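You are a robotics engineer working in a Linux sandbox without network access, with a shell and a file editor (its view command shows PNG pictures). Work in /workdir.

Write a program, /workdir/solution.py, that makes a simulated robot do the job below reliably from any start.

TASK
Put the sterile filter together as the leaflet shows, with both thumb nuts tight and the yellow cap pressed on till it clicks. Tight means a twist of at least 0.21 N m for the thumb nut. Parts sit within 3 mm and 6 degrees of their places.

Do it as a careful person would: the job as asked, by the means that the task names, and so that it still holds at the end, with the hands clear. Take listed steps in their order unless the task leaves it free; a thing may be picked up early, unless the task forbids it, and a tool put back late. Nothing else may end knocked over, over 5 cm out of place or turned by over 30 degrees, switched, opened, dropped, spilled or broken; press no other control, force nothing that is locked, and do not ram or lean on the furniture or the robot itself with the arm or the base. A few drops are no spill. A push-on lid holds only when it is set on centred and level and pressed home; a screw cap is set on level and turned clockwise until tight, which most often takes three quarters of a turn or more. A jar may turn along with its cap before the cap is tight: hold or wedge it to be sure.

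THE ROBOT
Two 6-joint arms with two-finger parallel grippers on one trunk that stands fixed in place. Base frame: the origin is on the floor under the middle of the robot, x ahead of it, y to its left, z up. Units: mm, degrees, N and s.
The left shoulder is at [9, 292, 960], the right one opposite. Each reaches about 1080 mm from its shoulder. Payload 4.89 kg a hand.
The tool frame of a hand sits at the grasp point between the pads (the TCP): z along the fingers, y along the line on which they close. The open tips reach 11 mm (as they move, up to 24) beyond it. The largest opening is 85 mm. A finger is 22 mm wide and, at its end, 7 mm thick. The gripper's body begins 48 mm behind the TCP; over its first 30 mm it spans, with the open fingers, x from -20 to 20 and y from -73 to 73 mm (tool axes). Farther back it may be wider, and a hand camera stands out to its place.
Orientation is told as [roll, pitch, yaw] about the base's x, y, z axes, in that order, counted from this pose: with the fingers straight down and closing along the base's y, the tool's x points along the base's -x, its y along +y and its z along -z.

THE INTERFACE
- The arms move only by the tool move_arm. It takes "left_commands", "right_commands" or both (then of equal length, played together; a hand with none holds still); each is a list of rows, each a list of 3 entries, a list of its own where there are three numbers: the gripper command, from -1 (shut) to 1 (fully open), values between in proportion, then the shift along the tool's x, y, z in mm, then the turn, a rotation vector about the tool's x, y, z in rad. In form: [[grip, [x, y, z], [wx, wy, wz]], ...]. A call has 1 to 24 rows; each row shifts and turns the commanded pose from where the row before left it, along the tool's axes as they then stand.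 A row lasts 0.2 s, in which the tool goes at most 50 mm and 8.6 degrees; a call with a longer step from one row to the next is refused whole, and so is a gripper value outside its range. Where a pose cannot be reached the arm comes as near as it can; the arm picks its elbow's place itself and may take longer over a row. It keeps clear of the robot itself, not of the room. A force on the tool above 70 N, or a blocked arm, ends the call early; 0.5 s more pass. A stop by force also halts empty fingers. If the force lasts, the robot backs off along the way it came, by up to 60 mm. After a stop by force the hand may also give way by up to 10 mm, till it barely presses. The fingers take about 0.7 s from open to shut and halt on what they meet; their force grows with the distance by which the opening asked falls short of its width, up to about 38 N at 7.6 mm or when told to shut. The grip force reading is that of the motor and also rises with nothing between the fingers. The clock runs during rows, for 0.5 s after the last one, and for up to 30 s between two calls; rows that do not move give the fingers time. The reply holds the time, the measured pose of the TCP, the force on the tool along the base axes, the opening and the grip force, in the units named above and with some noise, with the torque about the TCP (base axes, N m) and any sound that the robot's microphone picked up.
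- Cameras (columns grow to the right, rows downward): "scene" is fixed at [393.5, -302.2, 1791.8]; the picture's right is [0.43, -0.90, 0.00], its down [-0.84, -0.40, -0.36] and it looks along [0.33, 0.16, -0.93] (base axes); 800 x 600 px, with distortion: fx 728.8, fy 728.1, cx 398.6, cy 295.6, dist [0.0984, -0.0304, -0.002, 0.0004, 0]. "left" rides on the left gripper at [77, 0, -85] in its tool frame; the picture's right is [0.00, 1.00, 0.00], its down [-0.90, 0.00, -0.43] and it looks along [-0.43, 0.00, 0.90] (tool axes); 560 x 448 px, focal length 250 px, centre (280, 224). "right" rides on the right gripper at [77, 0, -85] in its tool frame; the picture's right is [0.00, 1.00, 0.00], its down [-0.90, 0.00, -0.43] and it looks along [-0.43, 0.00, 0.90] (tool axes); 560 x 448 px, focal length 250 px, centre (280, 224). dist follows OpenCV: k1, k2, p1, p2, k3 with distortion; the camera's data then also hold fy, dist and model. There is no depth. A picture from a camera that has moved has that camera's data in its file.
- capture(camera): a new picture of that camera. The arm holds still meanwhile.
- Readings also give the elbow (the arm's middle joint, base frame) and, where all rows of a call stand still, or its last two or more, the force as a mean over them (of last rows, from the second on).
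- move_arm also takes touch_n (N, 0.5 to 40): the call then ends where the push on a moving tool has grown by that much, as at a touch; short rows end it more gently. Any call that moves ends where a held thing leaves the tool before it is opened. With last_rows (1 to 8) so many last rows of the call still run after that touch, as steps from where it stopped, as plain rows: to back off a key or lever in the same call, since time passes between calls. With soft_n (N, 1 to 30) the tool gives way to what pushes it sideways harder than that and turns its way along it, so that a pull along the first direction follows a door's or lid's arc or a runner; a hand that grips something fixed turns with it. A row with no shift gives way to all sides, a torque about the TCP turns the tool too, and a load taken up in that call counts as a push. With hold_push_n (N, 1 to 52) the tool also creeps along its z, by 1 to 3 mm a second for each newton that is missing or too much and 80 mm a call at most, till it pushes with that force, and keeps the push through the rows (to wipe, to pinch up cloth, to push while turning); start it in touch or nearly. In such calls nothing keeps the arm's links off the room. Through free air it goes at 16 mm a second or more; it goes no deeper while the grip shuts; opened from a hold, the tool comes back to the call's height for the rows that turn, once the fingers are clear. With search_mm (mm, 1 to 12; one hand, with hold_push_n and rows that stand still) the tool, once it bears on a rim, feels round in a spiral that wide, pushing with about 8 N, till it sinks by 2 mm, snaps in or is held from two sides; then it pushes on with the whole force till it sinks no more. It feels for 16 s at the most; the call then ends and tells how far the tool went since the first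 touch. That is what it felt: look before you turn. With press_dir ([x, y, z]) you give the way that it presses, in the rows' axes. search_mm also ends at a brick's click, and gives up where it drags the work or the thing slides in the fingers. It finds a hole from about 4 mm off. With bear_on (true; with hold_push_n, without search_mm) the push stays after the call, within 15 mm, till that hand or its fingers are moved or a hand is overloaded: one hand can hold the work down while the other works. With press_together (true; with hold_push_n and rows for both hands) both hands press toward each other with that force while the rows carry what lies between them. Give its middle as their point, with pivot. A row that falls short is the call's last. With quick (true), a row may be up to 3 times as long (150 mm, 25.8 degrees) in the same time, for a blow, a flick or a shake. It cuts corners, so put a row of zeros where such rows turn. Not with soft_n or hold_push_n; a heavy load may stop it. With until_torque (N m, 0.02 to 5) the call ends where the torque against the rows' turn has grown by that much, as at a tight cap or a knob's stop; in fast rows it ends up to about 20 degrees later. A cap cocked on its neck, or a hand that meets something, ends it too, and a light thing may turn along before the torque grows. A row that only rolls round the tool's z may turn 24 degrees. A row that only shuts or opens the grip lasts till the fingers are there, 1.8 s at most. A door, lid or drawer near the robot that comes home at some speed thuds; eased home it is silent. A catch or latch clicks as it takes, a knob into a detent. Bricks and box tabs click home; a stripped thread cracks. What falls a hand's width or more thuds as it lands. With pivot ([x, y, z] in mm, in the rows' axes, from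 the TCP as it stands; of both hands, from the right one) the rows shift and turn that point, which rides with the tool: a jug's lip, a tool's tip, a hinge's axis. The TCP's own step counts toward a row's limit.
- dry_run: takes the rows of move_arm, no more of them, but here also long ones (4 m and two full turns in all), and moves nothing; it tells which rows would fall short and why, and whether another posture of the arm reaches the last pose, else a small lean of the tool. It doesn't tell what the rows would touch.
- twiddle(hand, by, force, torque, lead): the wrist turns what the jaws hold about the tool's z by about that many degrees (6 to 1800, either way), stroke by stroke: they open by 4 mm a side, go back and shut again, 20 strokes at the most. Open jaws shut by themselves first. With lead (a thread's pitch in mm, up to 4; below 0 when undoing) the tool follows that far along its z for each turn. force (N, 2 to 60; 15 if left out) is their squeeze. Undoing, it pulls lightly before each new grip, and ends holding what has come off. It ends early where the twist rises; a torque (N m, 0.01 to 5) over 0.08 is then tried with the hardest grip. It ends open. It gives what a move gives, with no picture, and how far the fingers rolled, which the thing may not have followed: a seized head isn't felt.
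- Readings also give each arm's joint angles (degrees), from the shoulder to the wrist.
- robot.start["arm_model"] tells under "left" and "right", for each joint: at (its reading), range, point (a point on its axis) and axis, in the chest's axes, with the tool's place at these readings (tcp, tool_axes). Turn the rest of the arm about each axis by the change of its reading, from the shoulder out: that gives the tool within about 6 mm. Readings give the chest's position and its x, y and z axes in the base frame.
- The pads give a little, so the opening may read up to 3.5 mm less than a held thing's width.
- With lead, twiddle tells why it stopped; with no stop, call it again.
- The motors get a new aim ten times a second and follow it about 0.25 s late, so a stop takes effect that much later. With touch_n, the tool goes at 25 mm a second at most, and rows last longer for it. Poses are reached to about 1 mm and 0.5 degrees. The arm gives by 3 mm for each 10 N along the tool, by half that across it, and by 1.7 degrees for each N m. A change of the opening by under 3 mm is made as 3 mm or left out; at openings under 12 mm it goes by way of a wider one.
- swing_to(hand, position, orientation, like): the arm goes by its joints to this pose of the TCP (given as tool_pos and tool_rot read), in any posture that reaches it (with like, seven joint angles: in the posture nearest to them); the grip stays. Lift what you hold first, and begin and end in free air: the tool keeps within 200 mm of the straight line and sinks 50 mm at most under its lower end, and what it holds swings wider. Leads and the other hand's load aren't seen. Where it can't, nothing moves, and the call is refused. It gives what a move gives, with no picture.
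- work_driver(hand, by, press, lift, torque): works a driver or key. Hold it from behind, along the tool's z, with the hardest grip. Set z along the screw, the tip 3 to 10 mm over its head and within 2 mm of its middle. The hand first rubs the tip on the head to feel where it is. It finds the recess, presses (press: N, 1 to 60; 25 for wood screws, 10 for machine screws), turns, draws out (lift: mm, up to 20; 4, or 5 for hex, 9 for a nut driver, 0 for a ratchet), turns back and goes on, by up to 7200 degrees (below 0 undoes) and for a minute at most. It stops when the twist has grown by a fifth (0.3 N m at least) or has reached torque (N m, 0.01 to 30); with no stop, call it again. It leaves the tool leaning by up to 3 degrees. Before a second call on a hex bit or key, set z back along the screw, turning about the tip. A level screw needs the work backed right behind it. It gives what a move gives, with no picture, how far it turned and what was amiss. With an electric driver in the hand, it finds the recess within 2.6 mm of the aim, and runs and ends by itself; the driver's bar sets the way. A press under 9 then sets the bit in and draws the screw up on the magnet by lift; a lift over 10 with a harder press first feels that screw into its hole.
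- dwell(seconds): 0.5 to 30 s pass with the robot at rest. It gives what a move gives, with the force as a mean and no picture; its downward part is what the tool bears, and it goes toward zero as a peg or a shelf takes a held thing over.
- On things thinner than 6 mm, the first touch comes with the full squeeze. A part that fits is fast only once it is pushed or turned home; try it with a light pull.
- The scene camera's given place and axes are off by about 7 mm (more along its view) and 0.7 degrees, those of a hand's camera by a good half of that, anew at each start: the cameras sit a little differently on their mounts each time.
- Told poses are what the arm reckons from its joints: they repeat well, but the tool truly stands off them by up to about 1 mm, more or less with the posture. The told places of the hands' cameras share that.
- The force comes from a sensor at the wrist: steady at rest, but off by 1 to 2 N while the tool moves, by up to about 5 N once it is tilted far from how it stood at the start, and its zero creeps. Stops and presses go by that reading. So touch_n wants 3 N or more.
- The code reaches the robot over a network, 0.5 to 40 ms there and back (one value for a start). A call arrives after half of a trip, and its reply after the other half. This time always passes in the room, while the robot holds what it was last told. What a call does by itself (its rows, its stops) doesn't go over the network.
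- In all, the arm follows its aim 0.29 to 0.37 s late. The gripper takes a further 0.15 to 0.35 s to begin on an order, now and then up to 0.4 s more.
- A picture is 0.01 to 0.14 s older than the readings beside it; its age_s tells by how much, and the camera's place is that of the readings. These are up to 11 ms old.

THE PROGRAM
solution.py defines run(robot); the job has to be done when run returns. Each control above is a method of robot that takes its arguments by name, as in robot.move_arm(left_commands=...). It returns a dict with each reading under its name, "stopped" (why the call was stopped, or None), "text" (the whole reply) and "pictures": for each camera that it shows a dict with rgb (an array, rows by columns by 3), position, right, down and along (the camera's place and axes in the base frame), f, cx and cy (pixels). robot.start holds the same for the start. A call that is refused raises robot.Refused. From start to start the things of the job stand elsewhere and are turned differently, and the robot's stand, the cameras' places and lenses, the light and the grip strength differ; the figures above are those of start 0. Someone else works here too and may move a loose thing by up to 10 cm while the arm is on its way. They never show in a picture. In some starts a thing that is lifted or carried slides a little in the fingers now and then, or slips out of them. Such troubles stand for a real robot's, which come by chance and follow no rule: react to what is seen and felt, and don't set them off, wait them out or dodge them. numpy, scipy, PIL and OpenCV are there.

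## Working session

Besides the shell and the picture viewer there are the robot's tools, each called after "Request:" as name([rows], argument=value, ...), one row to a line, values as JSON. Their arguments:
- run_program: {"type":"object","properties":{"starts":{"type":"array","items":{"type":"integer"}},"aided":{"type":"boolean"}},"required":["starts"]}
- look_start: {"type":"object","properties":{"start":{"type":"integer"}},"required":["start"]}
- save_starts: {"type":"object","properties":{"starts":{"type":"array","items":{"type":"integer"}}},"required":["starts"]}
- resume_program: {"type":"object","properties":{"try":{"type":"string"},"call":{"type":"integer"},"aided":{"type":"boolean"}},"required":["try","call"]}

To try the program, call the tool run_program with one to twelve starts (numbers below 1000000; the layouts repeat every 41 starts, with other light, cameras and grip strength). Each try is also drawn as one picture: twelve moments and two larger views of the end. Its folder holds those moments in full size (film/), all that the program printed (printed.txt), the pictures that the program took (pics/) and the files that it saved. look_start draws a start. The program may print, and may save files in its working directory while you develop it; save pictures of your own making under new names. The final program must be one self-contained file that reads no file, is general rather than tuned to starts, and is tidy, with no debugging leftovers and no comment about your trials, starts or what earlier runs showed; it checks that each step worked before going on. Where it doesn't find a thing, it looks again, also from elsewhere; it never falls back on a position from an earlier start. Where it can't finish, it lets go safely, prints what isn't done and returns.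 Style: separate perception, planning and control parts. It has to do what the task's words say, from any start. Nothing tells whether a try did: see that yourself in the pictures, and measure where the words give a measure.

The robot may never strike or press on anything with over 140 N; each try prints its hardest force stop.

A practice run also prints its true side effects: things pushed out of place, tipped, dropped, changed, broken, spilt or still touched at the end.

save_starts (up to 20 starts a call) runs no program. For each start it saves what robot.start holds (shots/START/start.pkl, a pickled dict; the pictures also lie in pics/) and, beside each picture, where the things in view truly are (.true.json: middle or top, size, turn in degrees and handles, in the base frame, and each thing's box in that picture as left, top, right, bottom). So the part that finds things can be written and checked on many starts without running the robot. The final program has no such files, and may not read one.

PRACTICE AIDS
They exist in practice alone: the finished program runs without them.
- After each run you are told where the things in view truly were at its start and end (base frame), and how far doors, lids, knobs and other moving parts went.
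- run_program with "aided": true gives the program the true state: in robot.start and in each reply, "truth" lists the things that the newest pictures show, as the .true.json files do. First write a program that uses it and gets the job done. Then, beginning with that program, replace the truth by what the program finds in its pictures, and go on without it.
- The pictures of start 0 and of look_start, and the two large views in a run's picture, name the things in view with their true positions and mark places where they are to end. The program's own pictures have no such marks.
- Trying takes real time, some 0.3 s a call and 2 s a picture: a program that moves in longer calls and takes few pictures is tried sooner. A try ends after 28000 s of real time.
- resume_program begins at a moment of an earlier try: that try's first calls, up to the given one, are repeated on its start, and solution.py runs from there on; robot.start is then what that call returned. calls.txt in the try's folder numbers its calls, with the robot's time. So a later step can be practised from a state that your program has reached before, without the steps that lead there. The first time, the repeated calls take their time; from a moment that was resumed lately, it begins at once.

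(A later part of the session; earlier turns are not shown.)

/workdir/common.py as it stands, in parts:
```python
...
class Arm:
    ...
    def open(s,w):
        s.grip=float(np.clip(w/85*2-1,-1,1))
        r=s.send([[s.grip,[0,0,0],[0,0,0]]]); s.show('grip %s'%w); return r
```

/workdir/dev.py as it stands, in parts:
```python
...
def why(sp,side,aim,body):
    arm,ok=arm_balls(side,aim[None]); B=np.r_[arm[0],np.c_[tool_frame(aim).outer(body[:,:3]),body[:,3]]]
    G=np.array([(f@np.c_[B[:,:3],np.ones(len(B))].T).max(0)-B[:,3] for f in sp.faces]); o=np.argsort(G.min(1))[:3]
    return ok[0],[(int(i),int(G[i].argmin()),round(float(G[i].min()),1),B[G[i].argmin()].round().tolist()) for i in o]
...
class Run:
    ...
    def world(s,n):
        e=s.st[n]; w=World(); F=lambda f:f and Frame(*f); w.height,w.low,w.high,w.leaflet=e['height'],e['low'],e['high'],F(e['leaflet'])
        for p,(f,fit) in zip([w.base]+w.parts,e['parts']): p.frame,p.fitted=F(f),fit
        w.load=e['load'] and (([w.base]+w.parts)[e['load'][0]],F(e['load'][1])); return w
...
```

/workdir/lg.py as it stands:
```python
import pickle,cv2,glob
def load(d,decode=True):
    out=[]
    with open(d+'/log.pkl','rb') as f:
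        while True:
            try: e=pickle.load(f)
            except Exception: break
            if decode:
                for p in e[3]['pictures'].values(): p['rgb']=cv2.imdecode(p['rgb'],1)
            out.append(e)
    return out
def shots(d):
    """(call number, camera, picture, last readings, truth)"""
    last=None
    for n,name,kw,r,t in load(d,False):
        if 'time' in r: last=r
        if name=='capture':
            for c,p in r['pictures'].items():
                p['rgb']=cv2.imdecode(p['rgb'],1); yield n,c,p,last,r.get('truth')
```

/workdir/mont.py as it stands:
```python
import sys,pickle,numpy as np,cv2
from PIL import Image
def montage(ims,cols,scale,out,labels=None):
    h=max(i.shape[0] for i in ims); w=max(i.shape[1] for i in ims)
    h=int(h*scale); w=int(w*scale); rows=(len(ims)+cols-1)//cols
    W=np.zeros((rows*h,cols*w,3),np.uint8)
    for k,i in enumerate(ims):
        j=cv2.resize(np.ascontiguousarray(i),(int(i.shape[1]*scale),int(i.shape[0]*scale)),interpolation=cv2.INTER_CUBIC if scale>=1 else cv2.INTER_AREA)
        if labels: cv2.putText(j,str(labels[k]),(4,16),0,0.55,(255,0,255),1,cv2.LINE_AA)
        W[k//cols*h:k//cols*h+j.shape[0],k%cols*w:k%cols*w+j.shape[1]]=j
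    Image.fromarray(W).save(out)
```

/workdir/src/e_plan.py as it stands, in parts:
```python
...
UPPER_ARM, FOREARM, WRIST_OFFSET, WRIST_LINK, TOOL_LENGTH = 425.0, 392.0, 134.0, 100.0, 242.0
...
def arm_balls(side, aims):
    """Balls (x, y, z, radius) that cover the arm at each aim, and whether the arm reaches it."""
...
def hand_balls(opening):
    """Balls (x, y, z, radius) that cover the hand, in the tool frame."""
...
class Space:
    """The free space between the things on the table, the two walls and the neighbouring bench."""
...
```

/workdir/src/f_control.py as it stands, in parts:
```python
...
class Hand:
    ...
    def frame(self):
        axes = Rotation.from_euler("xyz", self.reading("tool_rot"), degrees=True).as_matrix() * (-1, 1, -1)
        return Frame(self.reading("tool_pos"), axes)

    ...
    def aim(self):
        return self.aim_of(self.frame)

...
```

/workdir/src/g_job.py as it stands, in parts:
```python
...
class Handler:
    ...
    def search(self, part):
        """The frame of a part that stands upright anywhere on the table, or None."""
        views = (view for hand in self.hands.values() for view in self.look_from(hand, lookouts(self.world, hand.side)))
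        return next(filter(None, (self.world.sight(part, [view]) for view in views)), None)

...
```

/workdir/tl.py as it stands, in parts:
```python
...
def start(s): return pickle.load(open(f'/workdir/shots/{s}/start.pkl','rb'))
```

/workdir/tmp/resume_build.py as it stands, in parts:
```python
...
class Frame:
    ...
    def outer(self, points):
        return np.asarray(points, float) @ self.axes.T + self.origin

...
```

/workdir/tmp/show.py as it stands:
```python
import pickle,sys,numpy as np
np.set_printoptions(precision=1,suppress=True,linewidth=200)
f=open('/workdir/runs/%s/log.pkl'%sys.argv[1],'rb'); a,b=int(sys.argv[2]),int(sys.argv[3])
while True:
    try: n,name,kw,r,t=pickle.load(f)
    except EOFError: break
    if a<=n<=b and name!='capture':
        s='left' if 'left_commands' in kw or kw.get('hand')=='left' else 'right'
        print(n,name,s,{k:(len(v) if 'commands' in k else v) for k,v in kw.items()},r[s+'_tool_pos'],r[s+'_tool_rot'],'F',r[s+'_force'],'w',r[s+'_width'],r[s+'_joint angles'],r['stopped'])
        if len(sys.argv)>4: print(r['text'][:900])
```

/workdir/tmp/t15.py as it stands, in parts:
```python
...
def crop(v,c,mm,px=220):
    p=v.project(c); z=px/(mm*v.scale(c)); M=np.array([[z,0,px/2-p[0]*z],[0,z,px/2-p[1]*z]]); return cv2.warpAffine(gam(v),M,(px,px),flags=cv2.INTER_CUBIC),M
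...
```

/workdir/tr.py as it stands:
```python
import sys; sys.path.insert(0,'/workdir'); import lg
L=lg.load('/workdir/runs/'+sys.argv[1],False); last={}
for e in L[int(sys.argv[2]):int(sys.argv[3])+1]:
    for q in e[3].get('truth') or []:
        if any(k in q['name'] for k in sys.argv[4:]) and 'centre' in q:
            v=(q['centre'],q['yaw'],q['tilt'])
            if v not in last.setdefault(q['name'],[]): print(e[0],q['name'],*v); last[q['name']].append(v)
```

```bash
cd /workdir; cp bak/final_2230.py solution.py; grep -E "rake|Trying" runs/047*/dbg.txt | cut -c1-260
```

```text
runs/047_start147/dbg.txt:#43 rake support disc right [887.7   29.54 780.96   0.   -12.  ] [888.   29.8 779.6  -0.1 -11.9] [-53.62 -45.     0.  ] [0.2 0.1 1.3] stopped in row 6 (right hand): the force on the tool changed by as much as was asked; the commanded 
runs/047_start147/dbg.txt:#44 raked [834.9 -14.3 779.4  -0.1 -12.1] [1.9 0.7 4.2] None
runs/047_start147/dbg.txt:#46 after rake [831.84 -15.45 739.41] [832.09 -14.97 739.41]
runs/047_start173/dbg.txt:#44 rake support disc right [ 938.33 -106.15  780.49    0.    -12.  ] [ 938.6 -106.8  779.3    0.2  -12. ] [-70.   0.   0.] [-0.2  0.  -0.1] stopped in row 6 (right hand): the force on the tool changed by as much as was asked; the com
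runs/047_start173/dbg.txt:#45 raked [ 868.9 -106.4  779.4    0.2  -12.2] [ 3.1 -0.6  5.6] None
runs/047_start173/dbg.txt:#47 after rake [ 866.09 -106.15  738.94] [ 866.73 -105.5   738.94]
runs/047_start173/dbg.txt:#157 Trying again: stopped in row 1 (right hand): the held thing left the tool; the commanded pose is now the measured one
runs/047_start173/dbg.txt:#272 rake thumb nut right [1007.04 -530.87  782.81  -10.    -15.  ] [1007.4 -530.7  781.8   -9.8  -14.8] [-70.   0.   0.] [ 0.5 -0.2  0.1] stopped in row 6 (right hand): the force on the tool changed by as much as was asked; the comma
runs/047_start173/dbg.txt:#274 Trying again: the right arm fell short of its aim
runs/047_start173/dbg.txt:#309 Trying again: stopped in row 8 (right hand): the held thing left the tool; the commanded pose is now the measured one
runs/047_start173/dbg.txt:#451 Trying again: stopped in row 6 (right hand): the held thing left the tool; the commanded pose is now the measured one
runs/047_start173/dbg.txt:#547 Trying again: stopped in row 6 (right hand): the held thing left the tool; the commanded pose is now the measured one
runs/047_start174/dbg.txt:#44 rake support disc left [1027.48   53.85  781.66  -15.    -36.  ] [1027.3   54.1  774.7  -14.6  -36.2] [-70.   0.   0.] [ 0.8 -1.1  0.4] None [1031.93   52.67  739.63]
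runs/047_start174/dbg.txt:#46 raked [956.4  53.8 768.1 -14.5 -35.7] [ 0.9 -1.2  0.1] None
runs/047_start174/dbg.txt:#48 after rake [961.74  51.1  739.63] [934.29  73.79 739.63]
runs/047_start174/dbg.txt:#302 rake cap right [ 880.07 -489.53  782.99  -35.    -54.  ] [ 880.1 -490.   780.5  -35.1  -54.4] [-70.   0.   0.] [1.5 0.5 0.9] stopped in row 7 (right hand): the force on the tool changed by as much as was asked; the commanded pose
runs/047_start174/dbg.txt:#303 raked [ 810.3 -488.   780.3  -35.2  -54.7] [3.7 0.5 6. ] None
runs/047_start174/dbg.txt:#305 after rake [ 816.05 -497.92  739.63] [ 816.62 -496.58  739.63]
runs/047_start174/dbg.txt:#306 Trying again: the right hand finds no free way
runs/047_start212/dbg.txt:#103 Trying again: the right arm fell short of its aim
runs/047_start212/dbg.txt:#104 Trying again: stopped in row 2 (right hand): the arm was blocked (forearm on something outside); the commanded pose is now the measured one
runs/047_start213/dbg.txt:#68 rake membrane ring right [945.2  108.68 780.15  10.   -45.  ] [945.2 108.5 773.2  10.1 -45. ] [-70.   0.   0.] [-1.2 -1.1 -1.1] None [951.03 110.26 739.13]
runs/047_start213/dbg.txt:#69 raked [876.5 108.9 772.1   9.9 -45.6] [ 1.4 -1.8  3.5] None
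runs/047_start213/dbg.txt:#71 after rake [881.79 110.9  739.13] [886.02 110.87 739.13]
runs/047_start213/dbg.txt:#137 Trying again: the barrel is not seen as it was gripped
runs/047_start3/dbg.txt:#224 rake thumb nut right [ 963.05 -452.78  781.43  -10.    -54.  ] [ 962.3 -452.   778.6   -9.9  -54.3] [-65.78  23.94   0.  ] [ 0.5 -1.2 -2.8] stopped in row 7 (right hand): the force on the tool changed by as much as was asked; the c
runs/047_start3/dbg.txt:#225 raked [ 898.7 -429.   778.6  -10.5  -54.4] [ 1.8 -2.7  2.3] None
runs/047_start3/dbg.txt:#227 after rake [ 905.67 -431.38  740.07] [ 907.97 -432.18  740.07]
```

Request:
run_program(starts=[300,301,302,303,304,305,306,307,308,309,310,311])

```text
start 300: the program ran to its end; ended at 950 s after 331 calls; force stops 0; side effects: none; picture: runs/048_start300/film.png
truly, at the start (base frame, mm): filter base middle [778.0, -207.0, 813.0], turned -93.0 degrees; porous support disc middle [703.0, 77.0, 747.0], turned 37.0 degrees; membrane ring middle [906.0, 87.0, 747.0], turned 133.0 degrees; filter barrel middle [721.0, -20.0, 767.0], turned 26.0 degrees; stepped seal middle [678.0, -477.0, 747.0], turned 44.0 degrees; head plate middle [670.0, -217.0, 754.0], turned -92.0 degrees; thumb nut middle [725.0, -346.0, 748.0], turned -51.0 degrees; thumb nut middle [773.0, -461.0, 748.0], turned 100.0 degrees; inlet cap middle [807.0, -383.0, 749.0], turned 126.0 degrees; track shoe middle [495.0, 301.0, 768.0], turned -95.0 degrees; retaining cap middle [390.0, 295.0, 747.0], turned 90.0 degrees
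truly, at the end (base frame, mm): filter base middle [779.0, -207.0, 813.0], turned -94.0 degrees; porous support disc middle [778.0, -207.0, 787.0], turned -52.0 degrees; membrane ring middle [779.0, -207.0, 795.0], turned 154.0 degrees; filter barrel middle [778.0, -207.0, 824.0], turned 72.0 degrees; stepped seal middle [778.0, -207.0, 855.0], turned 41.0 degrees; head plate middle [778.0, -207.0, 877.0], turned 86.0 degrees; thumb nut middle [774.0, -267.0, 881.0], turned -87.0 degrees; thumb nut middle [782.0, -148.0, 881.0], turned 82.0 degrees; inlet cap middle [778.0, -207.0, 888.0], turned 141.0 degrees; track shoe middle [495.0, 301.0, 768.0], turned -95.0 degrees; retaining cap middle [390.0, 295.0, 747.0], turned 90.0 degrees; pump leaflet middle [719.0, 510.0, 873.0], turned -90.0 degrees
The filter is assembled.

start 301: the program ran to its end; ended at 888 s after 307 calls; force stops 0; side effects: none; picture: runs/048_start301/film.png
truly, at the start (base frame, mm): filter base middle [872.0, -210.0, 813.0], turned -90.0 degrees; porous support disc middle [879.0, 59.0, 747.0], turned 166.0 degrees; membrane ring middle [734.0, -97.0, 747.0], turned 174.0 degrees; filter barrel middle [821.0, -38.0, 767.0], turned -144.0 degrees; stepped seal middle [777.0, -442.0, 747.0], turned -154.0 degrees; head plate middle [752.0, -234.0, 754.0], turned 71.0 degrees; thumb nut middle [779.0, -353.0, 748.0], turned 34.0 degrees; thumb nut middle [999.0, -475.0, 748.0], turned 180.0 degrees; inlet cap middle [895.0, -480.0, 749.0], turned 70.0 degrees; track shoe middle [545.0, 301.0, 768.0], turned -95.0 degrees; door middle [100.0, -672.0, 999.0], turned to 0.0 degrees (shut 0.0, open 100.0); retaining cap middle [440.0, 295.0, 747.0], turned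 90.0 degrees; track shoe middle [544.0, 379.0, 768.0], turned -86.0 degrees
truly, at the end (base frame, mm): filter base middle [871.0, -209.0, 813.0], turned -90.0 degrees; porous support disc middle [870.0, -210.0, 787.0], turned 97.0 degrees; membrane ring middle [871.0, -210.0, 795.0], turned 105.0 degrees; filter barrel middle [870.0, -210.0, 824.0], turned -103.0 degrees; stepped seal middle [871.0, -209.0, 855.0], turned -133.0 degrees; head plate middle [870.0, -210.0, 877.0], turned 90.0 degrees; thumb nut middle [870.0, -269.0, 881.0], turned -26.0 degrees; thumb nut middle [870.0, -149.0, 881.0], turned 132.0 degrees; inlet cap middle [870.0, -209.0, 889.0], turned 70.0 degrees; pump leaflet middle [769.0, 510.0, 873.0], turned -90.0 degrees
truly, parts that move: door turns from 0 (shut) to 100 (open) degrees: 0 at the start, 0 to 0 on the way, 0 at the end
The filter is assembled.

start 302: the program ran to its end; ended at 932 s after 331 calls; force stops 0; side effects: none; picture: runs/048_start302/film.png
truly, at the start (base frame, mm): filter base middle [872.0, -260.0, 813.0], turned -90.0 degrees; porous support disc middle [849.0, 42.0, 747.0], turned 29.0 degrees; membrane ring middle [754.0, -151.0, 747.0], turned 84.0 degrees; filter barrel middle [953.0, 28.0, 767.0], turned 68.0 degrees; stepped seal middle [876.0, -103.0, 747.0], turned 145.0 degrees; head plate middle [743.0, -303.0, 754.0], turned -121.0 degrees; thumb nut middle [840.0, -419.0, 748.0], turned 93.0 degrees; thumb nut middle [758.0, -484.0, 748.0], turned -134.0 degrees; inlet cap middle [710.0, -536.0, 749.0], turned 66.0 degrees; track shoe middle [546.0, 251.0, 768.0], turned -95.0 degrees; track shoe middle [544.0, 329.0, 768.0], turned -86.0 degrees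; retaining cap middle [440.0, 245.0, 747.0], turned 90.0 degrees; star nut middle [460.0, 315.0, 748.0], turned 90.0 degrees; door middle [100.0, -722.0, 999.0], turned to 0.0 degrees (shut 0.0, open 100.0)
truly, at the end (base frame, mm): filter base middle [872.0, -260.0, 813.0], turned -90.0 degrees; porous support disc middle [870.0, -260.0, 787.0], turned -41.0 degrees; membrane ring middle [870.0, -259.0, 795.0], turned 141.0 degrees; filter barrel middle [870.0, -260.0, 824.0], turned 107.0 degrees; stepped seal middle [870.0, -259.0, 855.0], turned 164.0 degrees; head plate middle [870.0, -260.0, 877.0], turned -90.0 degrees; thumb nut middle [870.0, -320.0, 881.0], turned 37.0 degrees; thumb nut middle [870.0, -200.0, 881.0], turned -130.0 degrees; inlet cap middle [870.0, -260.0, 888.0], turned 66.0 degrees; track shoe middle [546.0, 251.0, 768.0], turned -95.0 degrees; pump leaflet middle [769.0, 460.0, 873.0], turned -90.0 degrees
truly, parts that move: door turns from 0 (shut) to 100 (open) degrees: 0 at the start, 0 to 0 on the way, 0 at the end
The filter is assembled.

start 303: the program ran to its end; ended at 1027 s after 395 calls; force stops 0; side effects: none; picture: runs/048_start303/film.png
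truly, at the start (base frame, mm): filter base middle [813.0, -211.0, 813.0], turned -80.0 degrees; porous support disc middle [801.0, -25.0, 747.0], turned 154.0 degrees; membrane ring middle [699.0, -14.0, 747.0], turned -124.0 degrees; filter barrel middle [731.0, 87.0, 767.0], turned -133.0 degrees; stepped seal middle [690.0, -389.0, 747.0], turned -72.0 degrees; head plate middle [683.0, -256.0, 754.0], turned -75.0 degrees; thumb nut middle [819.0, -421.0, 748.0], turned -153.0 degrees; thumb nut middle [909.0, -472.0, 748.0], turned -172.0 degrees; inlet cap middle [789.0, -351.0, 749.0], turned -112.0 degrees; track shoe middle [495.0, 301.0, 768.0], turned -95.0 degrees; track shoe middle [494.0, 379.0, 768.0], turned -86.0 degrees
truly, at the end (base frame, mm): filter base middle [813.0, -211.0, 813.0], turned -80.0 degrees; porous support disc middle [811.0, -211.0, 787.0], turned 97.0 degrees; membrane ring middle [812.0, -211.0, 795.0], turned 162.0 degrees; filter barrel middle [811.0, -210.0, 824.0], turned -84.0 degrees; stepped seal middle [812.0, -211.0, 855.0], turned -32.0 degrees; head plate middle [811.0, -210.0, 877.0], turned -80.0 degrees; thumb nut middle [822.0, -270.0, 881.0], turned 159.0 degrees; thumb nut middle [801.0, -152.0, 881.0], turned 164.0 degrees; inlet cap middle [811.0, -210.0, 888.0], turned -142.0 degrees; pump leaflet middle [719.0, 510.0, 873.0], turned -90.0 degrees
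Trying again: the support disc could not be gripped
Trying again: the support disc is not seen on its seat
Trying again: the thumb nut has slid in the fingers
The filter is assembled.

start 304: the program ran to its end; ended at 880 s after 318 calls; force stops 0; side effects: none; picture: runs/048_start304/film.png
truly, at the start (base frame, mm): filter base middle [874.0, -151.0, 813.0], turned -89.0 degrees; porous support disc middle [827.0, 91.0, 747.0], turned -164.0 degrees; membrane ring middle [726.0, 72.0, 747.0], turned 18.0 degrees; filter barrel middle [771.0, -15.0, 767.0], turned 69.0 degrees; stepped seal middle [751.0, -348.0, 747.0], turned -176.0 degrees; head plate middle [745.0, -145.0, 754.0], turned -114.0 degrees; thumb nut middle [849.0, -31.0, 748.0], turned 14.0 degrees; thumb nut middle [847.0, -291.0, 748.0], turned 140.0 degrees; inlet cap middle [973.0, -465.0, 749.0], turned -53.0 degrees; track shoe middle [545.0, 351.0, 768.0], turned -95.0 degrees; retaining cap middle [440.0, 345.0, 747.0], turned 90.0 degrees; track shoe middle [544.0, 429.0, 768.0], turned -86.0 degrees; star nut middle [460.0, 415.0, 748.0], turned 90.0 degrees
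truly, at the end (base frame, mm): filter base middle [874.0, -151.0, 813.0], turned -89.0 degrees; porous support disc middle [873.0, -151.0, 787.0], turned 157.0 degrees; membrane ring middle [873.0, -151.0, 795.0], turned -2.0 degrees; filter barrel middle [873.0, -151.0, 824.0], turned 30.0 degrees; stepped seal middle [873.0, -150.0, 855.0], turned -173.0 degrees; head plate middle [873.0, -152.0, 877.0], turned -89.0 degrees; thumb nut middle [871.0, -91.0, 881.0], turned -11.0 degrees; thumb nut middle [874.0, -211.0, 881.0], turned 128.0 degrees; inlet cap middle [873.0, -152.0, 888.0], turned -73.0 degrees; track shoe middle [545.0, 351.0, 768.0], turned -95.0 degrees; retaining cap middle [440.0, 345.0, 747.0], turned 90.0 degrees; track shoe middle [544.0, 429.0, 768.0], turned -86.0 degrees; star nut middle [460.0, 415.0, 748.0], turned 90.0 degrees; pump drive middle [515.0, 560.0, 811.0], turned -90.0 degrees
The filter is assembled.

start 305: the program ran to its end; ended at 989 s after 364 calls; force stops 0; side effects: none; picture: runs/048_start305/film.png
truly, at the start (base frame, mm): filter base middle [819.0, -179.0, 813.0], turned -91.0 degrees; porous support disc middle [830.0, -31.0, 747.0], turned 18.0 degrees; membrane ring middle [702.0, -21.0, 747.0], turned 11.0 degrees; filter barrel middle [684.0, -134.0, 767.0], turned 73.0 degrees; stepped seal middle [790.0, -430.0, 747.0], turned -170.0 degrees; head plate middle [697.0, -276.0, 754.0], turned -93.0 degrees; thumb nut middle [711.0, -420.0, 748.0], turned 55.0 degrees; thumb nut middle [873.0, -572.0, 748.0], turned -143.0 degrees; inlet cap middle [743.0, -556.0, 749.0], turned 31.0 degrees; track shoe middle [496.0, 251.0, 768.0], turned -95.0 degrees; retaining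 cap middle [390.0, 245.0, 747.0], turned 90.0 degrees
truly, at the end (base frame, mm): filter base middle [819.0, -179.0, 813.0], turned -91.0 degrees; porous support disc middle [817.0, -178.0, 787.0], turned 82.0 degrees; membrane ring middle [818.0, -178.0, 795.0], turned 40.0 degrees; filter barrel middle [817.0, -179.0, 824.0], turned 113.0 degrees; stepped seal middle [817.0, -178.0, 855.0], turned -161.0 degrees; head plate middle [817.0, -179.0, 877.0], turned -91.0 degrees; thumb nut middle [816.0, -239.0, 881.0], turned -4.0 degrees; thumb nut middle [818.0, -119.0, 881.0], turned -150.0 degrees; inlet cap middle [817.0, -179.0, 888.0], turned 30.0 degrees; track shoe middle [496.0, 251.0, 768.0], turned -95.0 degrees; pump leaflet middle [719.0, 460.0, 873.0], turned -90.0 degrees
Trying again: stopped in row 6 (right hand): the held thing left the tool; the commanded pose is now the measured one
The filter is assembled.

start 306: the program ran to its end; ended at 886 s after 305 calls; force stops 0; side effects: none; picture: runs/048_start306/film.png
truly, at the start (base frame, mm): filter base middle [766.0, -181.0, 813.0], turned -82.0 degrees; porous support disc middle [727.0, -321.0, 747.0], turned 5.0 degrees; membrane ring middle [679.0, 1.0, 747.0], turned 60.0 degrees; filter barrel middle [774.0, 7.0, 767.0], turned -32.0 degrees; stepped seal middle [763.0, -435.0, 747.0], turned -115.0 degrees; head plate middle [627.0, -260.0, 754.0], turned 76.0 degrees; thumb nut middle [667.0, -449.0, 748.0], turned 138.0 degrees; thumb nut middle [660.0, -579.0, 748.0], turned -2.0 degrees; inlet cap middle [657.0, -380.0, 749.0], turned 55.0 degrees; track shoe middle [445.0, 301.0, 768.0], turned -95.0 degrees; track shoe middle [444.0, 379.0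, 768.0], turned -86.0 degrees
truly, at the end (base frame, mm): filter base middle [766.0, -181.0, 813.0], turned -82.0 degrees; porous support disc middle [765.0, -181.0, 787.0], turned 52.0 degrees; membrane ring middle [765.0, -181.0, 795.0], turned -2.0 degrees; filter barrel middle [765.0, -181.0, 824.0], turned 15.0 degrees; stepped seal middle [764.0, -181.0, 855.0], turned -117.0 degrees; head plate middle [764.0, -181.0, 877.0], turned 98.0 degrees; thumb nut middle [772.0, -240.0, 881.0], turned 93.0 degrees; thumb nut middle [756.0, -121.0, 881.0], turned -43.0 degrees; inlet cap middle [764.0, -181.0, 888.0], turned 43.0 degrees; track shoe middle [445.0, 301.0, 768.0], turned -95.0 degrees; pump leaflet middle [669.0, 510.0, 873.0], turned -90.0 degrees
The filter is assembled.

start 307: the program ran to its end; ended at 1163 s after 462 calls; force stops 0; side effects: none; picture: runs/048_start307/film.png
truly, at the start (base frame, mm): filter base middle [810.0, -161.0, 813.0], turned -88.0 degrees; porous support disc middle [696.0, 141.0, 747.0], turned -49.0 degrees; membrane ring middle [689.0, -57.0, 747.0], turned -140.0 degrees; filter barrel middle [805.0, 82.0, 767.0], turned -168.0 degrees; stepped seal middle [972.0, -434.0, 747.0], turned -101.0 degrees; head plate middle [669.0, -194.0, 754.0], turned -101.0 degrees; thumb nut middle [701.0, -511.0, 748.0], turned -160.0 degrees; thumb nut middle [675.0, -377.0, 748.0], turned 48.0 degrees; inlet cap middle [766.0, -322.0, 749.0], turned 42.0 degrees; door middle [50.0, -622.0, 999.0], turned to 0.0 degrees (shut 0.0, open 100.0); track shoe middle [495.0, 351.0, 768.0], turned -95.0 degrees; filter leaflet middle [992.0, -115.0, 873.0], turned -88.0 degrees
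truly, at the end (base frame, mm): filter base middle [810.0, -161.0, 813.0], turned -88.0 degrees; porous support disc middle [808.0, -160.0, 787.0], turned -165.0 degrees; membrane ring middle [808.0, -160.0, 795.0], turned 152.0 degrees; filter barrel middle [809.0, -160.0, 824.0], turned -119.0 degrees; stepped seal middle [808.0, -161.0, 855.0], turned -154.0 degrees; head plate middle [808.0, -161.0, 877.0], turned -88.0 degrees; thumb nut middle [806.0, -101.0, 881.0], turned 104.0 degrees; thumb nut middle [810.0, -221.0, 881.0], turned 36.0 degrees; inlet cap middle [808.0, -161.0, 888.0], turned 64.0 degrees; track shoe middle [495.0, 351.0, 768.0], turned -95.0 degrees; track shoe middle [494.0, 429.0, 768.0], turned -86.0 degrees; retaining cap middle [390.0, 345.0, 747.0], turned 90.0 degrees; star nut middle [410.0, 415.0, 748.0], turned 90.0 degrees; pump drive middle [465.0, 560.0, 811.0], turned -90.0 degrees; pump leaflet middle [718.0, 560.0, 873.0], turned -90.0 degrees
truly, parts that move: door turns from 0 (shut) to 100 (open) degrees: 0 at the start, 0 to 0 on the way, 0 at the end
Trying again: the support disc has slid in the fingers
Trying again: stopped in row 4 (right hand): the held thing left the tool; the commanded pose is now the measured one
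Trying again: the barrel has slid in the fingers
Trying again: the head plate has slid in the fingers
Trying again: the thumb nut has slid in the fingers
The filter is assembled.

start 308: the program ran to its end; ended at 950 s after 356 calls; force stops 0; side effects: none; picture: runs/048_start308/film.png
truly, at the start (base frame, mm): filter base middle [866.0, -211.0, 813.0], turned -94.0 degrees; porous support disc middle [781.0, 14.0, 747.0], turned 107.0 degrees; membrane ring middle [769.0, -69.0, 747.0], turned -86.0 degrees; filter barrel middle [875.0, -8.0, 767.0], turned 28.0 degrees; stepped seal middle [946.0, -544.0, 747.0], turned 38.0 degrees; head plate middle [752.0, -191.0, 754.0], turned -93.0 degrees; thumb nut middle [859.0, -340.0, 748.0], turned 35.0 degrees; thumb nut middle [681.0, -264.0, 748.0], turned 16.0 degrees; inlet cap middle [719.0, -393.0, 749.0], turned -122.0 degrees; door middle [100.0, -672.0, 999.0], turned to 0.0 degrees (shut 0.0, open 100.0); track shoe middle [545.0, 301.0, 768.0], turned -95.0 degrees; retaining cap middle [440.0, 295.0, 747.0], turned 90.0 degrees
truly, at the end (base frame, mm): filter base middle [866.0, -212.0, 813.0], turned -94.0 degrees; porous support disc middle [865.0, -211.0, 787.0], turned 139.0 degrees; membrane ring middle [865.0, -211.0, 795.0], turned 0.0 degrees; filter barrel middle [865.0, -212.0, 824.0], turned 77.0 degrees; stepped seal middle [864.0, -212.0, 855.0], turned 19.0 degrees; head plate middle [865.0, -212.0, 877.0], turned -94.0 degrees; thumb nut middle [860.0, -271.0, 881.0], turned 11.0 degrees; thumb nut middle [868.0, -152.0, 881.0], turned -45.0 degrees; inlet cap middle [864.0, -211.0, 889.0], turned -126.0 degrees; pump leaflet middle [769.0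, 510.0, 873.0], turned -90.0 degrees
truly, parts that move: door turns from 0 (shut) to 100 (open) degrees: 0 at the start, 0 to 0 on the way, 0 at the end
Trying again: the support disc has slid in the fingers
Trying again: the barrel has slid in the fingers
The filter is assembled.

start 309: the program ran to its end; ended at 1024 s after 369 calls; force stops 0; side effects: none; picture: runs/048_start309/film.png
truly, at the start (base frame, mm): filter base middle [891.0, -159.0, 813.0], turned -174.0 degrees; porous support disc middle [928.0, 27.0, 747.0], turned 2.0 degrees; membrane ring middle [712.0, -61.0, 747.0], turned 62.0 degrees; filter barrel middle [790.0, 30.0, 767.0], turned -86.0 degrees; stepped seal middle [922.0, -314.0, 747.0], turned 34.0 degrees; head plate middle [757.0, -218.0, 754.0], turned -91.0 degrees; thumb nut middle [823.0, -525.0, 748.0], turned 44.0 degrees; thumb nut middle [943.0, -555.0, 748.0], turned -116.0 degrees; inlet cap middle [767.0, -418.0, 749.0], turned 70.0 degrees; door middle [150.0, -672.0, 999.0], turned to 0.0 degrees (shut 0.0, open 100.0); track shoe middle [595.0, 301.0, 768.0], turned -95.0 degrees; retaining cap middle [490.0, 295.0, 747.0], turned 90.0 degrees
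truly, at the end (base frame, mm): filter base middle [842.0, -186.0, 813.0], turned -170.0 degrees; porous support disc middle [842.0, -185.0, 787.0], turned -7.0 degrees; membrane ring middle [843.0, -185.0, 795.0], turned 52.0 degrees; filter barrel middle [842.0, -184.0, 824.0], turned -114.0 degrees; head plate middle [842.0, -184.0, 877.0], turned 10.0 degrees; thumb nut middle [783.0, -195.0, 881.0], turned 76.0 degrees; thumb nut middle [901.0, -174.0, 881.0], turned -82.0 degrees; inlet cap middle [842.0, -184.0, 888.0], turned 121.0 degrees; star nut middle [438.0, 365.0, 748.0], turned 90.0 degrees; retaining cap middle [490.0, 295.0, 747.0], turned 90.0 degrees; star nut middle [510.0, 365.0, 748.0], turned 90.0 degrees; track shoe middle [595.0, 301.0, 768.0], turned -95.0 degrees; track shoe middle [594.0, 379.0, 768.0], turned -86.0 degrees
truly, parts that move: door turns from 0 (shut) to 100 (open) degrees: 0 at the start, 0 to 0 on the way, 0 at the end
Trying again: stopped in row 10 (right hand): the held thing left the tool; the commanded pose is now the measured one
The filter is assembled.

start 310: the program ran to its end; ended at 957 s after 361 calls; force stops 0; side effects: none; picture: runs/048_start310/film.png
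truly, at the start (base frame, mm): filter base middle [750.0, -293.0, 813.0], turned -83.0 degrees; porous support disc middle [635.0, -109.0, 747.0], turned -137.0 degrees; membrane ring middle [849.0, 48.0, 747.0], turned 40.0 degrees; filter barrel middle [674.0, -6.0, 767.0], turned -144.0 degrees; stepped seal middle [763.0, -454.0, 747.0], turned 0.0 degrees; head plate middle [626.0, -247.0, 754.0], turned -103.0 degrees; thumb nut middle [704.0, -110.0, 748.0], turned -91.0 degrees; thumb nut middle [904.0, -569.0, 748.0], turned -120.0 degrees; inlet cap middle [701.0, -520.0, 749.0], turned -103.0 degrees; track shoe middle [446.0, 251.0, 768.0], turned -95.0 degrees; track shoe middle [444.0, 329.0, 768.0], turned -86.0 degrees; star nut middle [360.0, 315.0, 748.0], turned 90.0 degrees
truly, at the end (base frame, mm): filter base middle [750.0, -293.0, 813.0], turned -83.0 degrees; porous support disc middle [749.0, -294.0, 787.0], turned -170.0 degrees; membrane ring middle [749.0, -294.0, 795.0], turned 12.0 degrees; filter barrel middle [749.0, -294.0, 824.0], turned -177.0 degrees; stepped seal middle [748.0, -294.0, 855.0], turned -8.0 degrees; head plate middle [748.0, -293.0, 877.0], turned -83.0 degrees; thumb nut middle [741.0, -234.0, 881.0], turned -112.0 degrees; thumb nut middle [755.0, -353.0, 881.0], turned -136.0 degrees; inlet cap middle [748.0, -293.0, 888.0], turned 117.0 degrees; track shoe middle [446.0, 251.0, 768.0], turned -95.0 degrees; pump leaflet middle [669.0, 460.0, 873.0], turned -90.0 degrees
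Trying again: stopped in row 15 (right hand): the held thing left the tool; the commanded pose is now the measured one
The filter is assembled.

start 311: the program ran to its end; ended at 919 s after 338 calls; force stops 0; side effects: none; picture: runs/048_start311/film.png
truly, at the start (base frame, mm): filter base middle [859.0, -153.0, 813.0], turned -95.0 degrees; porous support disc middle [886.0, 29.0, 747.0], turned -114.0 degrees; membrane ring middle [742.0, 182.0, 747.0], turned 158.0 degrees; filter barrel middle [786.0, 50.0, 767.0], turned -59.0 degrees; stepped seal middle [834.0, -323.0, 747.0], turned -84.0 degrees; head plate middle [735.0, -134.0, 754.0], turned -97.0 degrees; thumb nut middle [964.0, -420.0, 748.0], turned -135.0 degrees; thumb nut middle [727.0, -281.0, 748.0], turned 92.0 degrees; inlet cap middle [826.0, -267.0, 749.0], turned 7.0 degrees; track shoe middle [545.0, 351.0, 768.0], turned -95.0 degrees; retaining cap middle [440.0, 345.0, 747.0], turned 90.0 degrees; track shoe middle [544.0, 429.0, 768.0], turned -86.0 degrees
truly, at the end (base frame, mm): filter base middle [859.0, -152.0, 813.0], turned -96.0 degrees; porous support disc middle [858.0, -151.0, 787.0], turned -91.0 degrees; membrane ring middle [859.0, -151.0, 795.0], turned -167.0 degrees; filter barrel middle [859.0, -152.0, 824.0], turned -25.0 degrees; stepped seal middle [858.0, -152.0, 855.0], turned -111.0 degrees; head plate middle [858.0, -153.0, 877.0], turned -96.0 degrees; thumb nut middle [851.0, -212.0, 881.0], turned -171.0 degrees; thumb nut middle [864.0, -92.0, 881.0], turned 50.0 degrees; inlet cap middle [858.0, -153.0, 888.0], turned -19.0 degrees; track shoe middle [545.0, 351.0, 768.0], turned -95.0 degrees; retaining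 cap middle [440.0, 345.0, 747.0], turned 90.0 degrees; track shoe middle [544.0, 429.0, 768.0], turned -86.0 degrees; star nut middle [460.0, 415.0, 748.0], turned 90.0 degrees; star nut middle [388.0, 415.0, 748.0], turned 90.0 degrees; pump drive middle [515.0, 560.0, 811.0], turned -90.0 degrees
The filter is assembled.
```

```bash
cd /workdir; export OMP_NUM_THREADS=1 OPENBLAS_NUM_THREADS=1; python3 tmp/show.py 047_start212 99 108 | cut -c1-330; python3 tr.py 047_start212 90 120 "filter base"; for d in runs/04[5-7]*; do c=$(grep -a -o "the [a-z ]* leant on something, up to [0-9]* N" $d/log.pkl | tr '\n' ';'); [ -n "$c" ] && echo "$d $c" | cut -c1-450; done
cat > tmp/w.py <<'P'
exec(open('/workdir/dev.py').read())
r=Run('047_start212'); w=r.world([n for n in r.ns if n<=102][-1]); print(w.low,w.high,w.leaflet.origin,w.leaflet.yaw); print(w.base.frame.outer([[60,0,147],[-60,0,147]]))
for n in (102,103,104):
    q=r.log[n][3]; rot=q['right_tool_rot']; aim=np.r_[q['right_tool_pos'],rot[2],rot[1]]; sp=Space(w,w.parts[2])
    print(n,aim,why(sp,'right',aim,hand_balls(0))); print(arm_balls('right',aim[None])[0][0][[2,3,4,5,12,13,14]].round())
P
python3 tmp/w.py
python3 - <<'P'
from PIL import Image
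import glob
ims=[Image.open(f).crop((50,600,590,1000)).resize((432,320)) for f in sorted(glob.glob('/workdir/runs/048*/film.png'))]
M=Image.new('RGB',(432*4,320*3))
for i,m in enumerate(ims): M.paste(m,(432*(i%4),320*(i//4)))
M.save('/workdir/tmp/ends048.png')
P
```

```text
100 move_arm right {'right_commands': 1} [874.3, -254.2, 942.5] [-0.1, -0.1, -74.8] F [0.4, 0.2, -0.2] w 0.0 [2.3, 51.1, 0.0, 45.0, 96.1, 90.2, 77.1] None
101 move_arm right {'right_commands': 19} [994.7, 81.9, 879.2] [-0.2, -53.9, 35.0] F [1.6, -1.8, 0.2] w 0.0 [17.9, 78.8, 0.0, 26.1, 157.6, 76.4, -10.3] None
103 move_arm right {'right_commands': 12, 'touch_n': 5} [996.9, 78.3, 836.8] [-0.6, -54.8, 35.1] F [1.5, -1.5, 0.0] w 0.0 [17.6, 83.3, 0.0, 23.8, 160.7, 76.4, -10.3] None
104 move_arm right {'right_commands': 10} [994.2, 81.6, 836.0] [0.0, -54.1, 35.5] F [2.6, -1.6, 0.6] w 0.0 [17.7, 82.5, 0.0, 24.9, 160.2, 75.7, -10.7] stopped in row 2 (right hand): the arm was blocked (forearm on something outside); the commanded pose is now the measured one
105 move_arm right {'right_commands': 10} [906.3, -89.0, 955.9] [-0.3, -24.0, 60.0] F [0.6, -1.0, 0.2] w 0.0 [7.9, 53.0, 0.0, 46.6, 115.2, 71.5, -49.5] None
106 move_arm right {'right_commands': 4} [906.5, -89.9, 943.1] [0.1, -23.7, 59.9] F [0.3, -1.3, 0.3] w 0.0 [7.9, 53.7, 0.0, 47.0, 115.8, 71.4, -49.5] None
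108 move_arm right {'right_commands': 6} [863.6, -165.1, 942.5] [-0.1, -12.2, 60.2] F [0.3, -0.5, -0.1] w 0.0 [5.6, 47.2, 0.0, 54.9, 109.3, 80.1, -54.0] None
90 filter base [855.0, -181.0, 813.0] -89.0 0
103 filter base [845.0, -174.0, 814.0] -98.0 0
104 filter base [845.0, -173.0, 814.0] -98.0 0
105 filter base [840.0, -171.0, 813.0] -98.0 0
runs/045_start213 the right forearm leant on something, up to 30 N;the right forearm leant on something, up to 30 N;the right forearm leant on something, up to 22 N;the right forearm leant on something, up to 22 N;the right forearm leant on something, up to 16 N;the right forearm leant on something, up to 16 N;
runs/047_start212 the right forearm leant on something, up to 62 N;the right forearm leant on something, up to 62 N;the right forearm leant on something, up to 74 N;the right forearm leant on something, up to 74 N;the right forearm leant on something, up to 28 N;the right forearm leant on something, up to 28 N;
[ 664. -580.] [1144.  232.] [ 936.   -204.    740.59] 0.0
[[ 852.87 -120.21  887.59]
 [ 855.83 -240.18  887.59]]Traceback (most recent call last):
  File "/workdir/tmp/w.py", line 4, in <module>
    q=r.log[n][3]; rot=q['right_tool_rot']; aim=np.r_[q['right_tool_pos'],rot[2],rot[1]]; sp=Space(w,w.parts[2])
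                       ~^^^^^^^^^^^^^^^^^^
KeyError: 'right_tool_rot'
```

View /workdir/tmp/ends048.png

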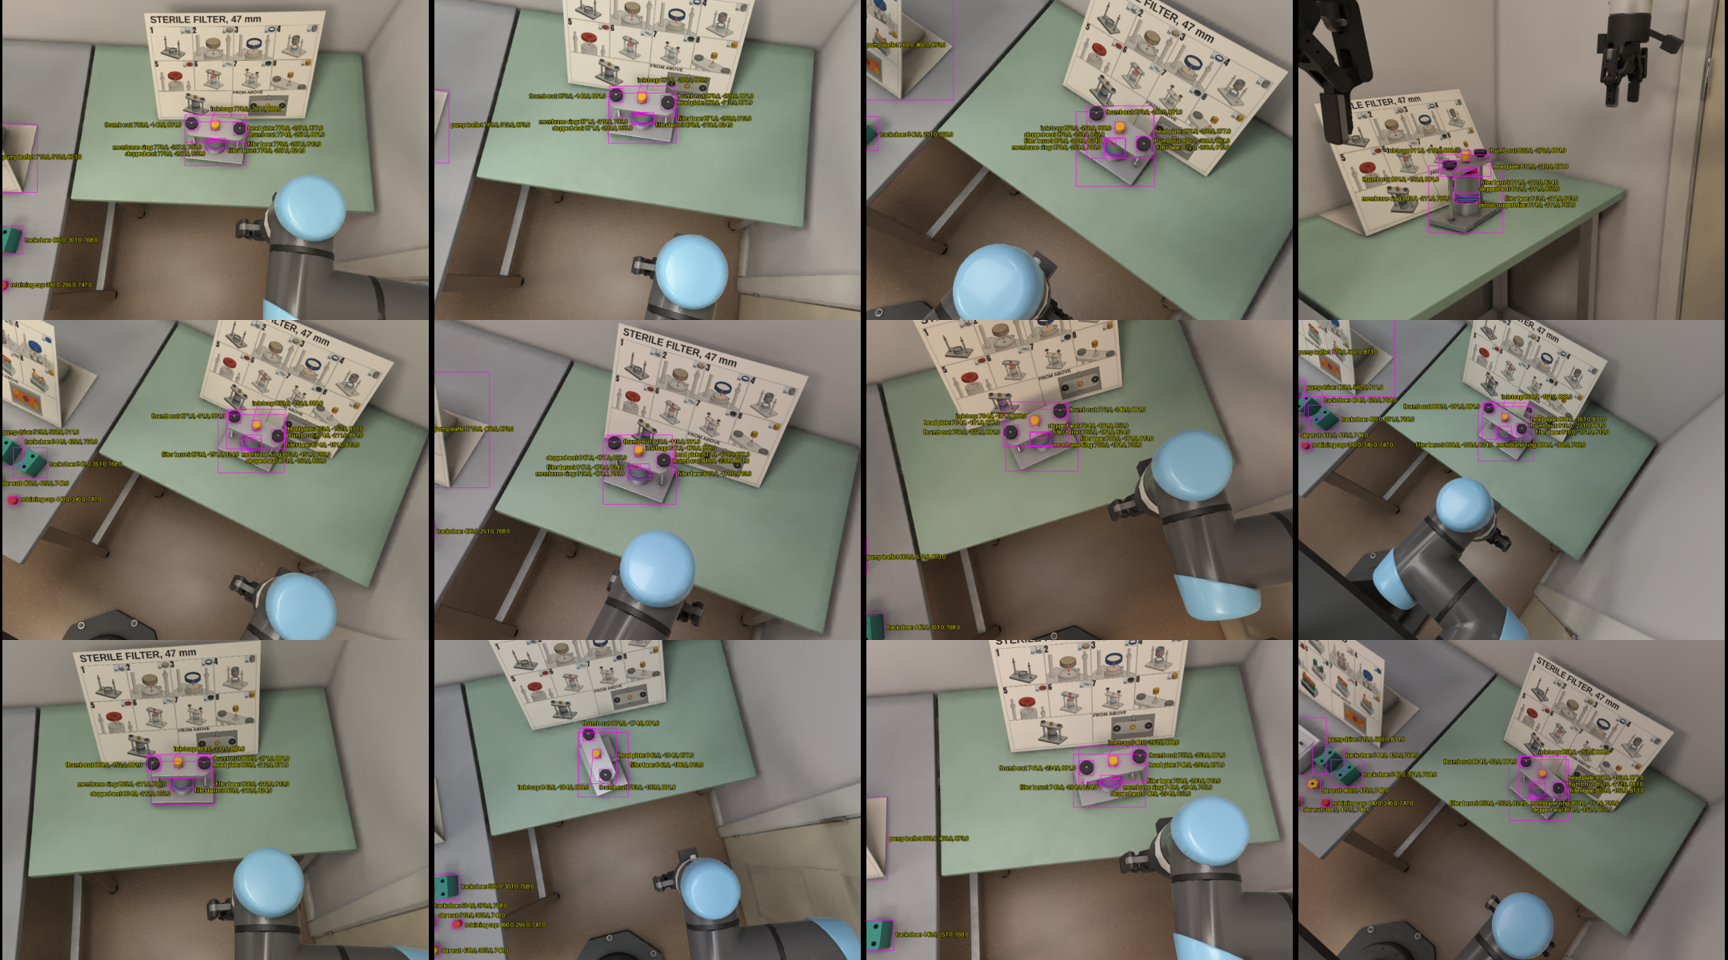

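```bash
cd /workdir; export OMP_NUM_THREADS=1 OPENBLAS_NUM_THREADS=1; cat > tmp/w.py <<'P'
exec(open('/workdir/dev.py').read())
import re
for d in ('047_start212','045_start213','044_start213'):
    r=Run(d)
    for k,e in enumerate(r.log):
        q=e[3]; m=re.search(r'forearm leant on something, up to (\d+)',q.get('text',''))
        if not m or 'right_tool_rot' not in q: continue
        n=e[0]; w=r.world([j for j in r.ns if j<=n][-1])
        rot=q['right_tool_rot']; aim=np.r_[q['right_tool_pos'],rot[2],rot[1]]; sp=Space(w)
        print(d,n,m.group(1),aim,q['right_joint angles'],q['chest position']); print('   ',why(sp,'right',aim,hand_balls(0)[-6:]))
        B=arm_balls('right',aim[None])[0][0]; elbow=B[1,:3]; across=(B[3,:3]-B[2,:3])/80; end=B[2,:3]+15*across; f=(end-elbow)/FOREARM; dn=np.cross(across,f)
        for s in w.base.frame.outer([[60,0,147],[-60,0,147]]): print('    stud fwd/across/down',(s-end)@np.c_[f,across,dn])
        print('    end',end,'leaflet',w.leaflet.origin)
P
python3 tmp/w.py; python3 - <<'P'
import pickle
s=pickle.load(open(sorted(__import__('glob').glob('/workdir/shots/*/start.pkl'))[0],'rb')); print(s['arm_model']['right'])
P
```

```text
047_start212 103 62 [996.9  78.3 836.8  35.1 -54.8] [17.6, 83.3, 0.0, 23.8, 160.7, 76.4, -10.3] [-1.9, -0.3, 960.0]
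    (np.True_, [(8, 3, -0.2, [799.0, -119.0, 896.0, 45.0]), (7, 2, 5.8, [823.0, -195.0, 896.0, 41.0]), (12, 13, 18.7, [826.0, -171.0, 861.0, 40.0])])
    stud fwd/across/down [51.1  47.78 -7.41]
    stud fwd/across/down [ 19.42 -67.54   2.59]
    end [ 818.62 -181.09  895.92] leaflet [ 936.   -204.    740.59]
047_start212 104 74 [994.2  81.6 836.   35.5 -54.1] [17.7, 82.5, 0.0, 24.9, 160.2, 75.7, -10.7] [-0.1, -0.4, 959.9]
    (np.True_, [(8, 3, 1.6, [798.0, -116.0, 898.0, 45.0]), (7, 2, 8.4, [822.0, -193.0, 898.0, 41.0]), (12, 13, 21.1, [825.0, -169.0, 864.0, 40.0])])
    stud fwd/across/down [52.04 44.63 -5.13]
    stud fwd/across/down [ 19.94 -70.55   4.95]
    end [ 817.67 -178.29  898.3 ] leaflet [ 936.   -204.    740.59]
047_start212 105 28 [906.3 -89.  955.9  60.  -24. ] [7.9, 53.0, 0.0, 46.6, 115.2, 71.5, -49.5] [-0.1, -0.0, 959.9]
    (np.True_, [(2, 1, 133.7, [397.0, -373.0, 1215.0, 68.0]), (8, 17, 137.1, [882.0, -131.0, 1064.0, 39.0]), (20, 17, 155.5, [882.0, -131.0, 1064.0, 39.0])])
    stud fwd/across/down [141.46 188.1  243.11]
    stud fwd/across/down [128.1   68.86 245.33]
    end [ 779.94 -320.22 1150.6 ] leaflet [ 936.   -204.    740.59]
045_start213 318 30 [ 991.3 -411.9  827.6    5.2  -45. ] [-10.7, 60.2, 0.0, 67.9, 172.1, 79.0, -11.4] [-0.2, 0.4, 960.2]
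    (np.True_, [(0, 2, -3.4, [722.0, -560.0, 929.0, 41.0]), (2, 10, 7.7, [613.0, -517.0, 1020.0, 50.0]), (20, 17, 81.3, [908.0, -419.0, 911.0, 39.0])])
    stud fwd/across/down [ 53.85 455.62  11.8 ]
    stud fwd/across/down [ 67.32 336.85   1.23]
    end [ 725.18 -545.7   929.4 ] leaflet [ 956.   -168.    739.87]
045_start213 320 22 [ 991.1 -411.1  825.9    5.2  -44.8] [-10.7, 60.3, 0.0, 67.9, 171.9, 78.9, -11.4] [-0.1, 0.4, 960.2]
    (np.True_, [(0, 2, -2.7, [723.0, -560.0, 929.0, 41.0]), (2, 10, 8.3, [613.0, -517.0, 1019.0, 50.0]), (20, 17, 80.6, [908.0, -419.0, 910.0, 39.0])])
    stud fwd/across/down [ 53.58 454.76  10.88]
    stud fwd/across/down [ 66.92 335.96   0.38]
    end [ 725.5  -544.92  928.54] leaflet [ 956.   -168.    739.87]
045_start213 321 16 [ 922.7 -339.6  823.2   14.6   -9. ] [-4.4, 56.7, 0.0, 55.1, 120.2, 86.9, -18.9] [0.0, 0.1, 960.2]
    (np.True_, [(2, 1, 59.7, [414.0, -447.0, 1193.0, 68.0]), (0, 2, 66.9, [776.0, -490.0, 1047.0, 41.0]), (17, 17, 83.2, [905.0, -344.0, 940.0, 39.0])])
    stud fwd/across/down [ 95.28 374.72 134.79]
    stud fwd/across/down [ 98.97 254.78 133.31]
    end [ 777.18 -475.16 1047.41] leaflet [ 956.   -168.    739.87]
044_start213 69 29 [944.3 105.7 791.1  34.8 -33.4] [21.6, 81.3, 0.0, 21.4, 135.4, 83.2, -11.1] [-0.9, -0.1, 960.1]
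    (np.True_, [(8, 13, -11.1, [815.0, -115.0, 905.0, 40.0]), (7, 2, 52.9, [811.0, -140.0, 939.0, 41.0]), (11, 13, 71.2, [815.0, -115.0, 905.0, 40.0])])
    stud fwd/across/down [53.85  5.76 40.91]
    stud fwd/across/down [   6.24 -103.85   51.87]
    end [ 805.78 -125.86  939.12] leaflet [ 956.   -168.    740.18]
044_start213 70 52 [943.3 108.2 790.7  35.2 -33.4] [21.5, 81.8, 0.0, 20.5, 134.8, 82.3, -11.5] [-1.7, 0.2, 960.0]
    (np.True_, [(8, 13, -11.5, [815.0, -113.0, 905.0, 40.0]), (7, 2, 53.9, [811.0, -138.0, 939.0, 41.0]), (11, 13, 70.9, [815.0, -113.0, 905.0, 40.0])])
    stud fwd/across/down [53.23  4.05 40.8 ]
    stud fwd/across/down [   5.38 -105.45   51.68]
    end [ 805.6  -124.19  938.77] leaflet [ 956.   -168.    740.18]
044_start213 71 53 [889.  -86.3 928.1  59.7 -11.1] [10.9, 57.7, 0.0, 37.2, 101.7, 81.1, -48.4] [0.0, 0.0, 960.1]
    (np.True_, [(8, 17, 117.7, [878.0, -106.0, 1044.0, 39.0]), (7, 17, 154.6, [878.0, -106.0, 1044.0, 39.0]), (2, 1, 155.3, [411.0, -352.0, 1190.0, 68.0])])
    stud fwd/across/down [107.12 159.62 256.52]
    stud fwd/across/down [ 79.18  42.95 259.19]
    end [ 793.78 -277.02 1152.72] leaflet [ 956.   -168.    740.18]
{'at': [-27.71, -18.15, 0.0, 121.65, 103.5, 90.01, -27.72], 'range': [[-170.0, 170.0], [-95.0, 112.0], [0.0, 0.0], [2.0, 164.0], [-66.0, 273.0], [-170.0, 170.0], [-175.0, 175.0]], 'point': [[60.0, -420.0, 0.0], [124.2, -297.8, 0.0], [124.2, -297.8, 0.0], [-53.9, -352.2, 403.9], [283.5, -529.5, 312.3], [342.6, -417.1, 312.3], [431.1, -463.6, 212.3]], 'axis': [[0.0, 0.0, 1.0], [0.4651, 0.8853, 0.0], [0.0, 0.0, 0.0], [0.4651, 0.8853, 0.0], [-0.4651, -0.8853, 0.0], [-0.8853, 0.4651, 0.0001], [-0.0002, -0.0001, -1.0]], 'slides': [False, False, False, False, False, False, False], 'tcp': [431.0, -463.6, 70.3], 'tool_axes':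 [[-1.0, -0.0001, 0.0002], [-0.0001, 1.0, -0.0001], [-0.0002, -0.0001, -1.0]]}
```

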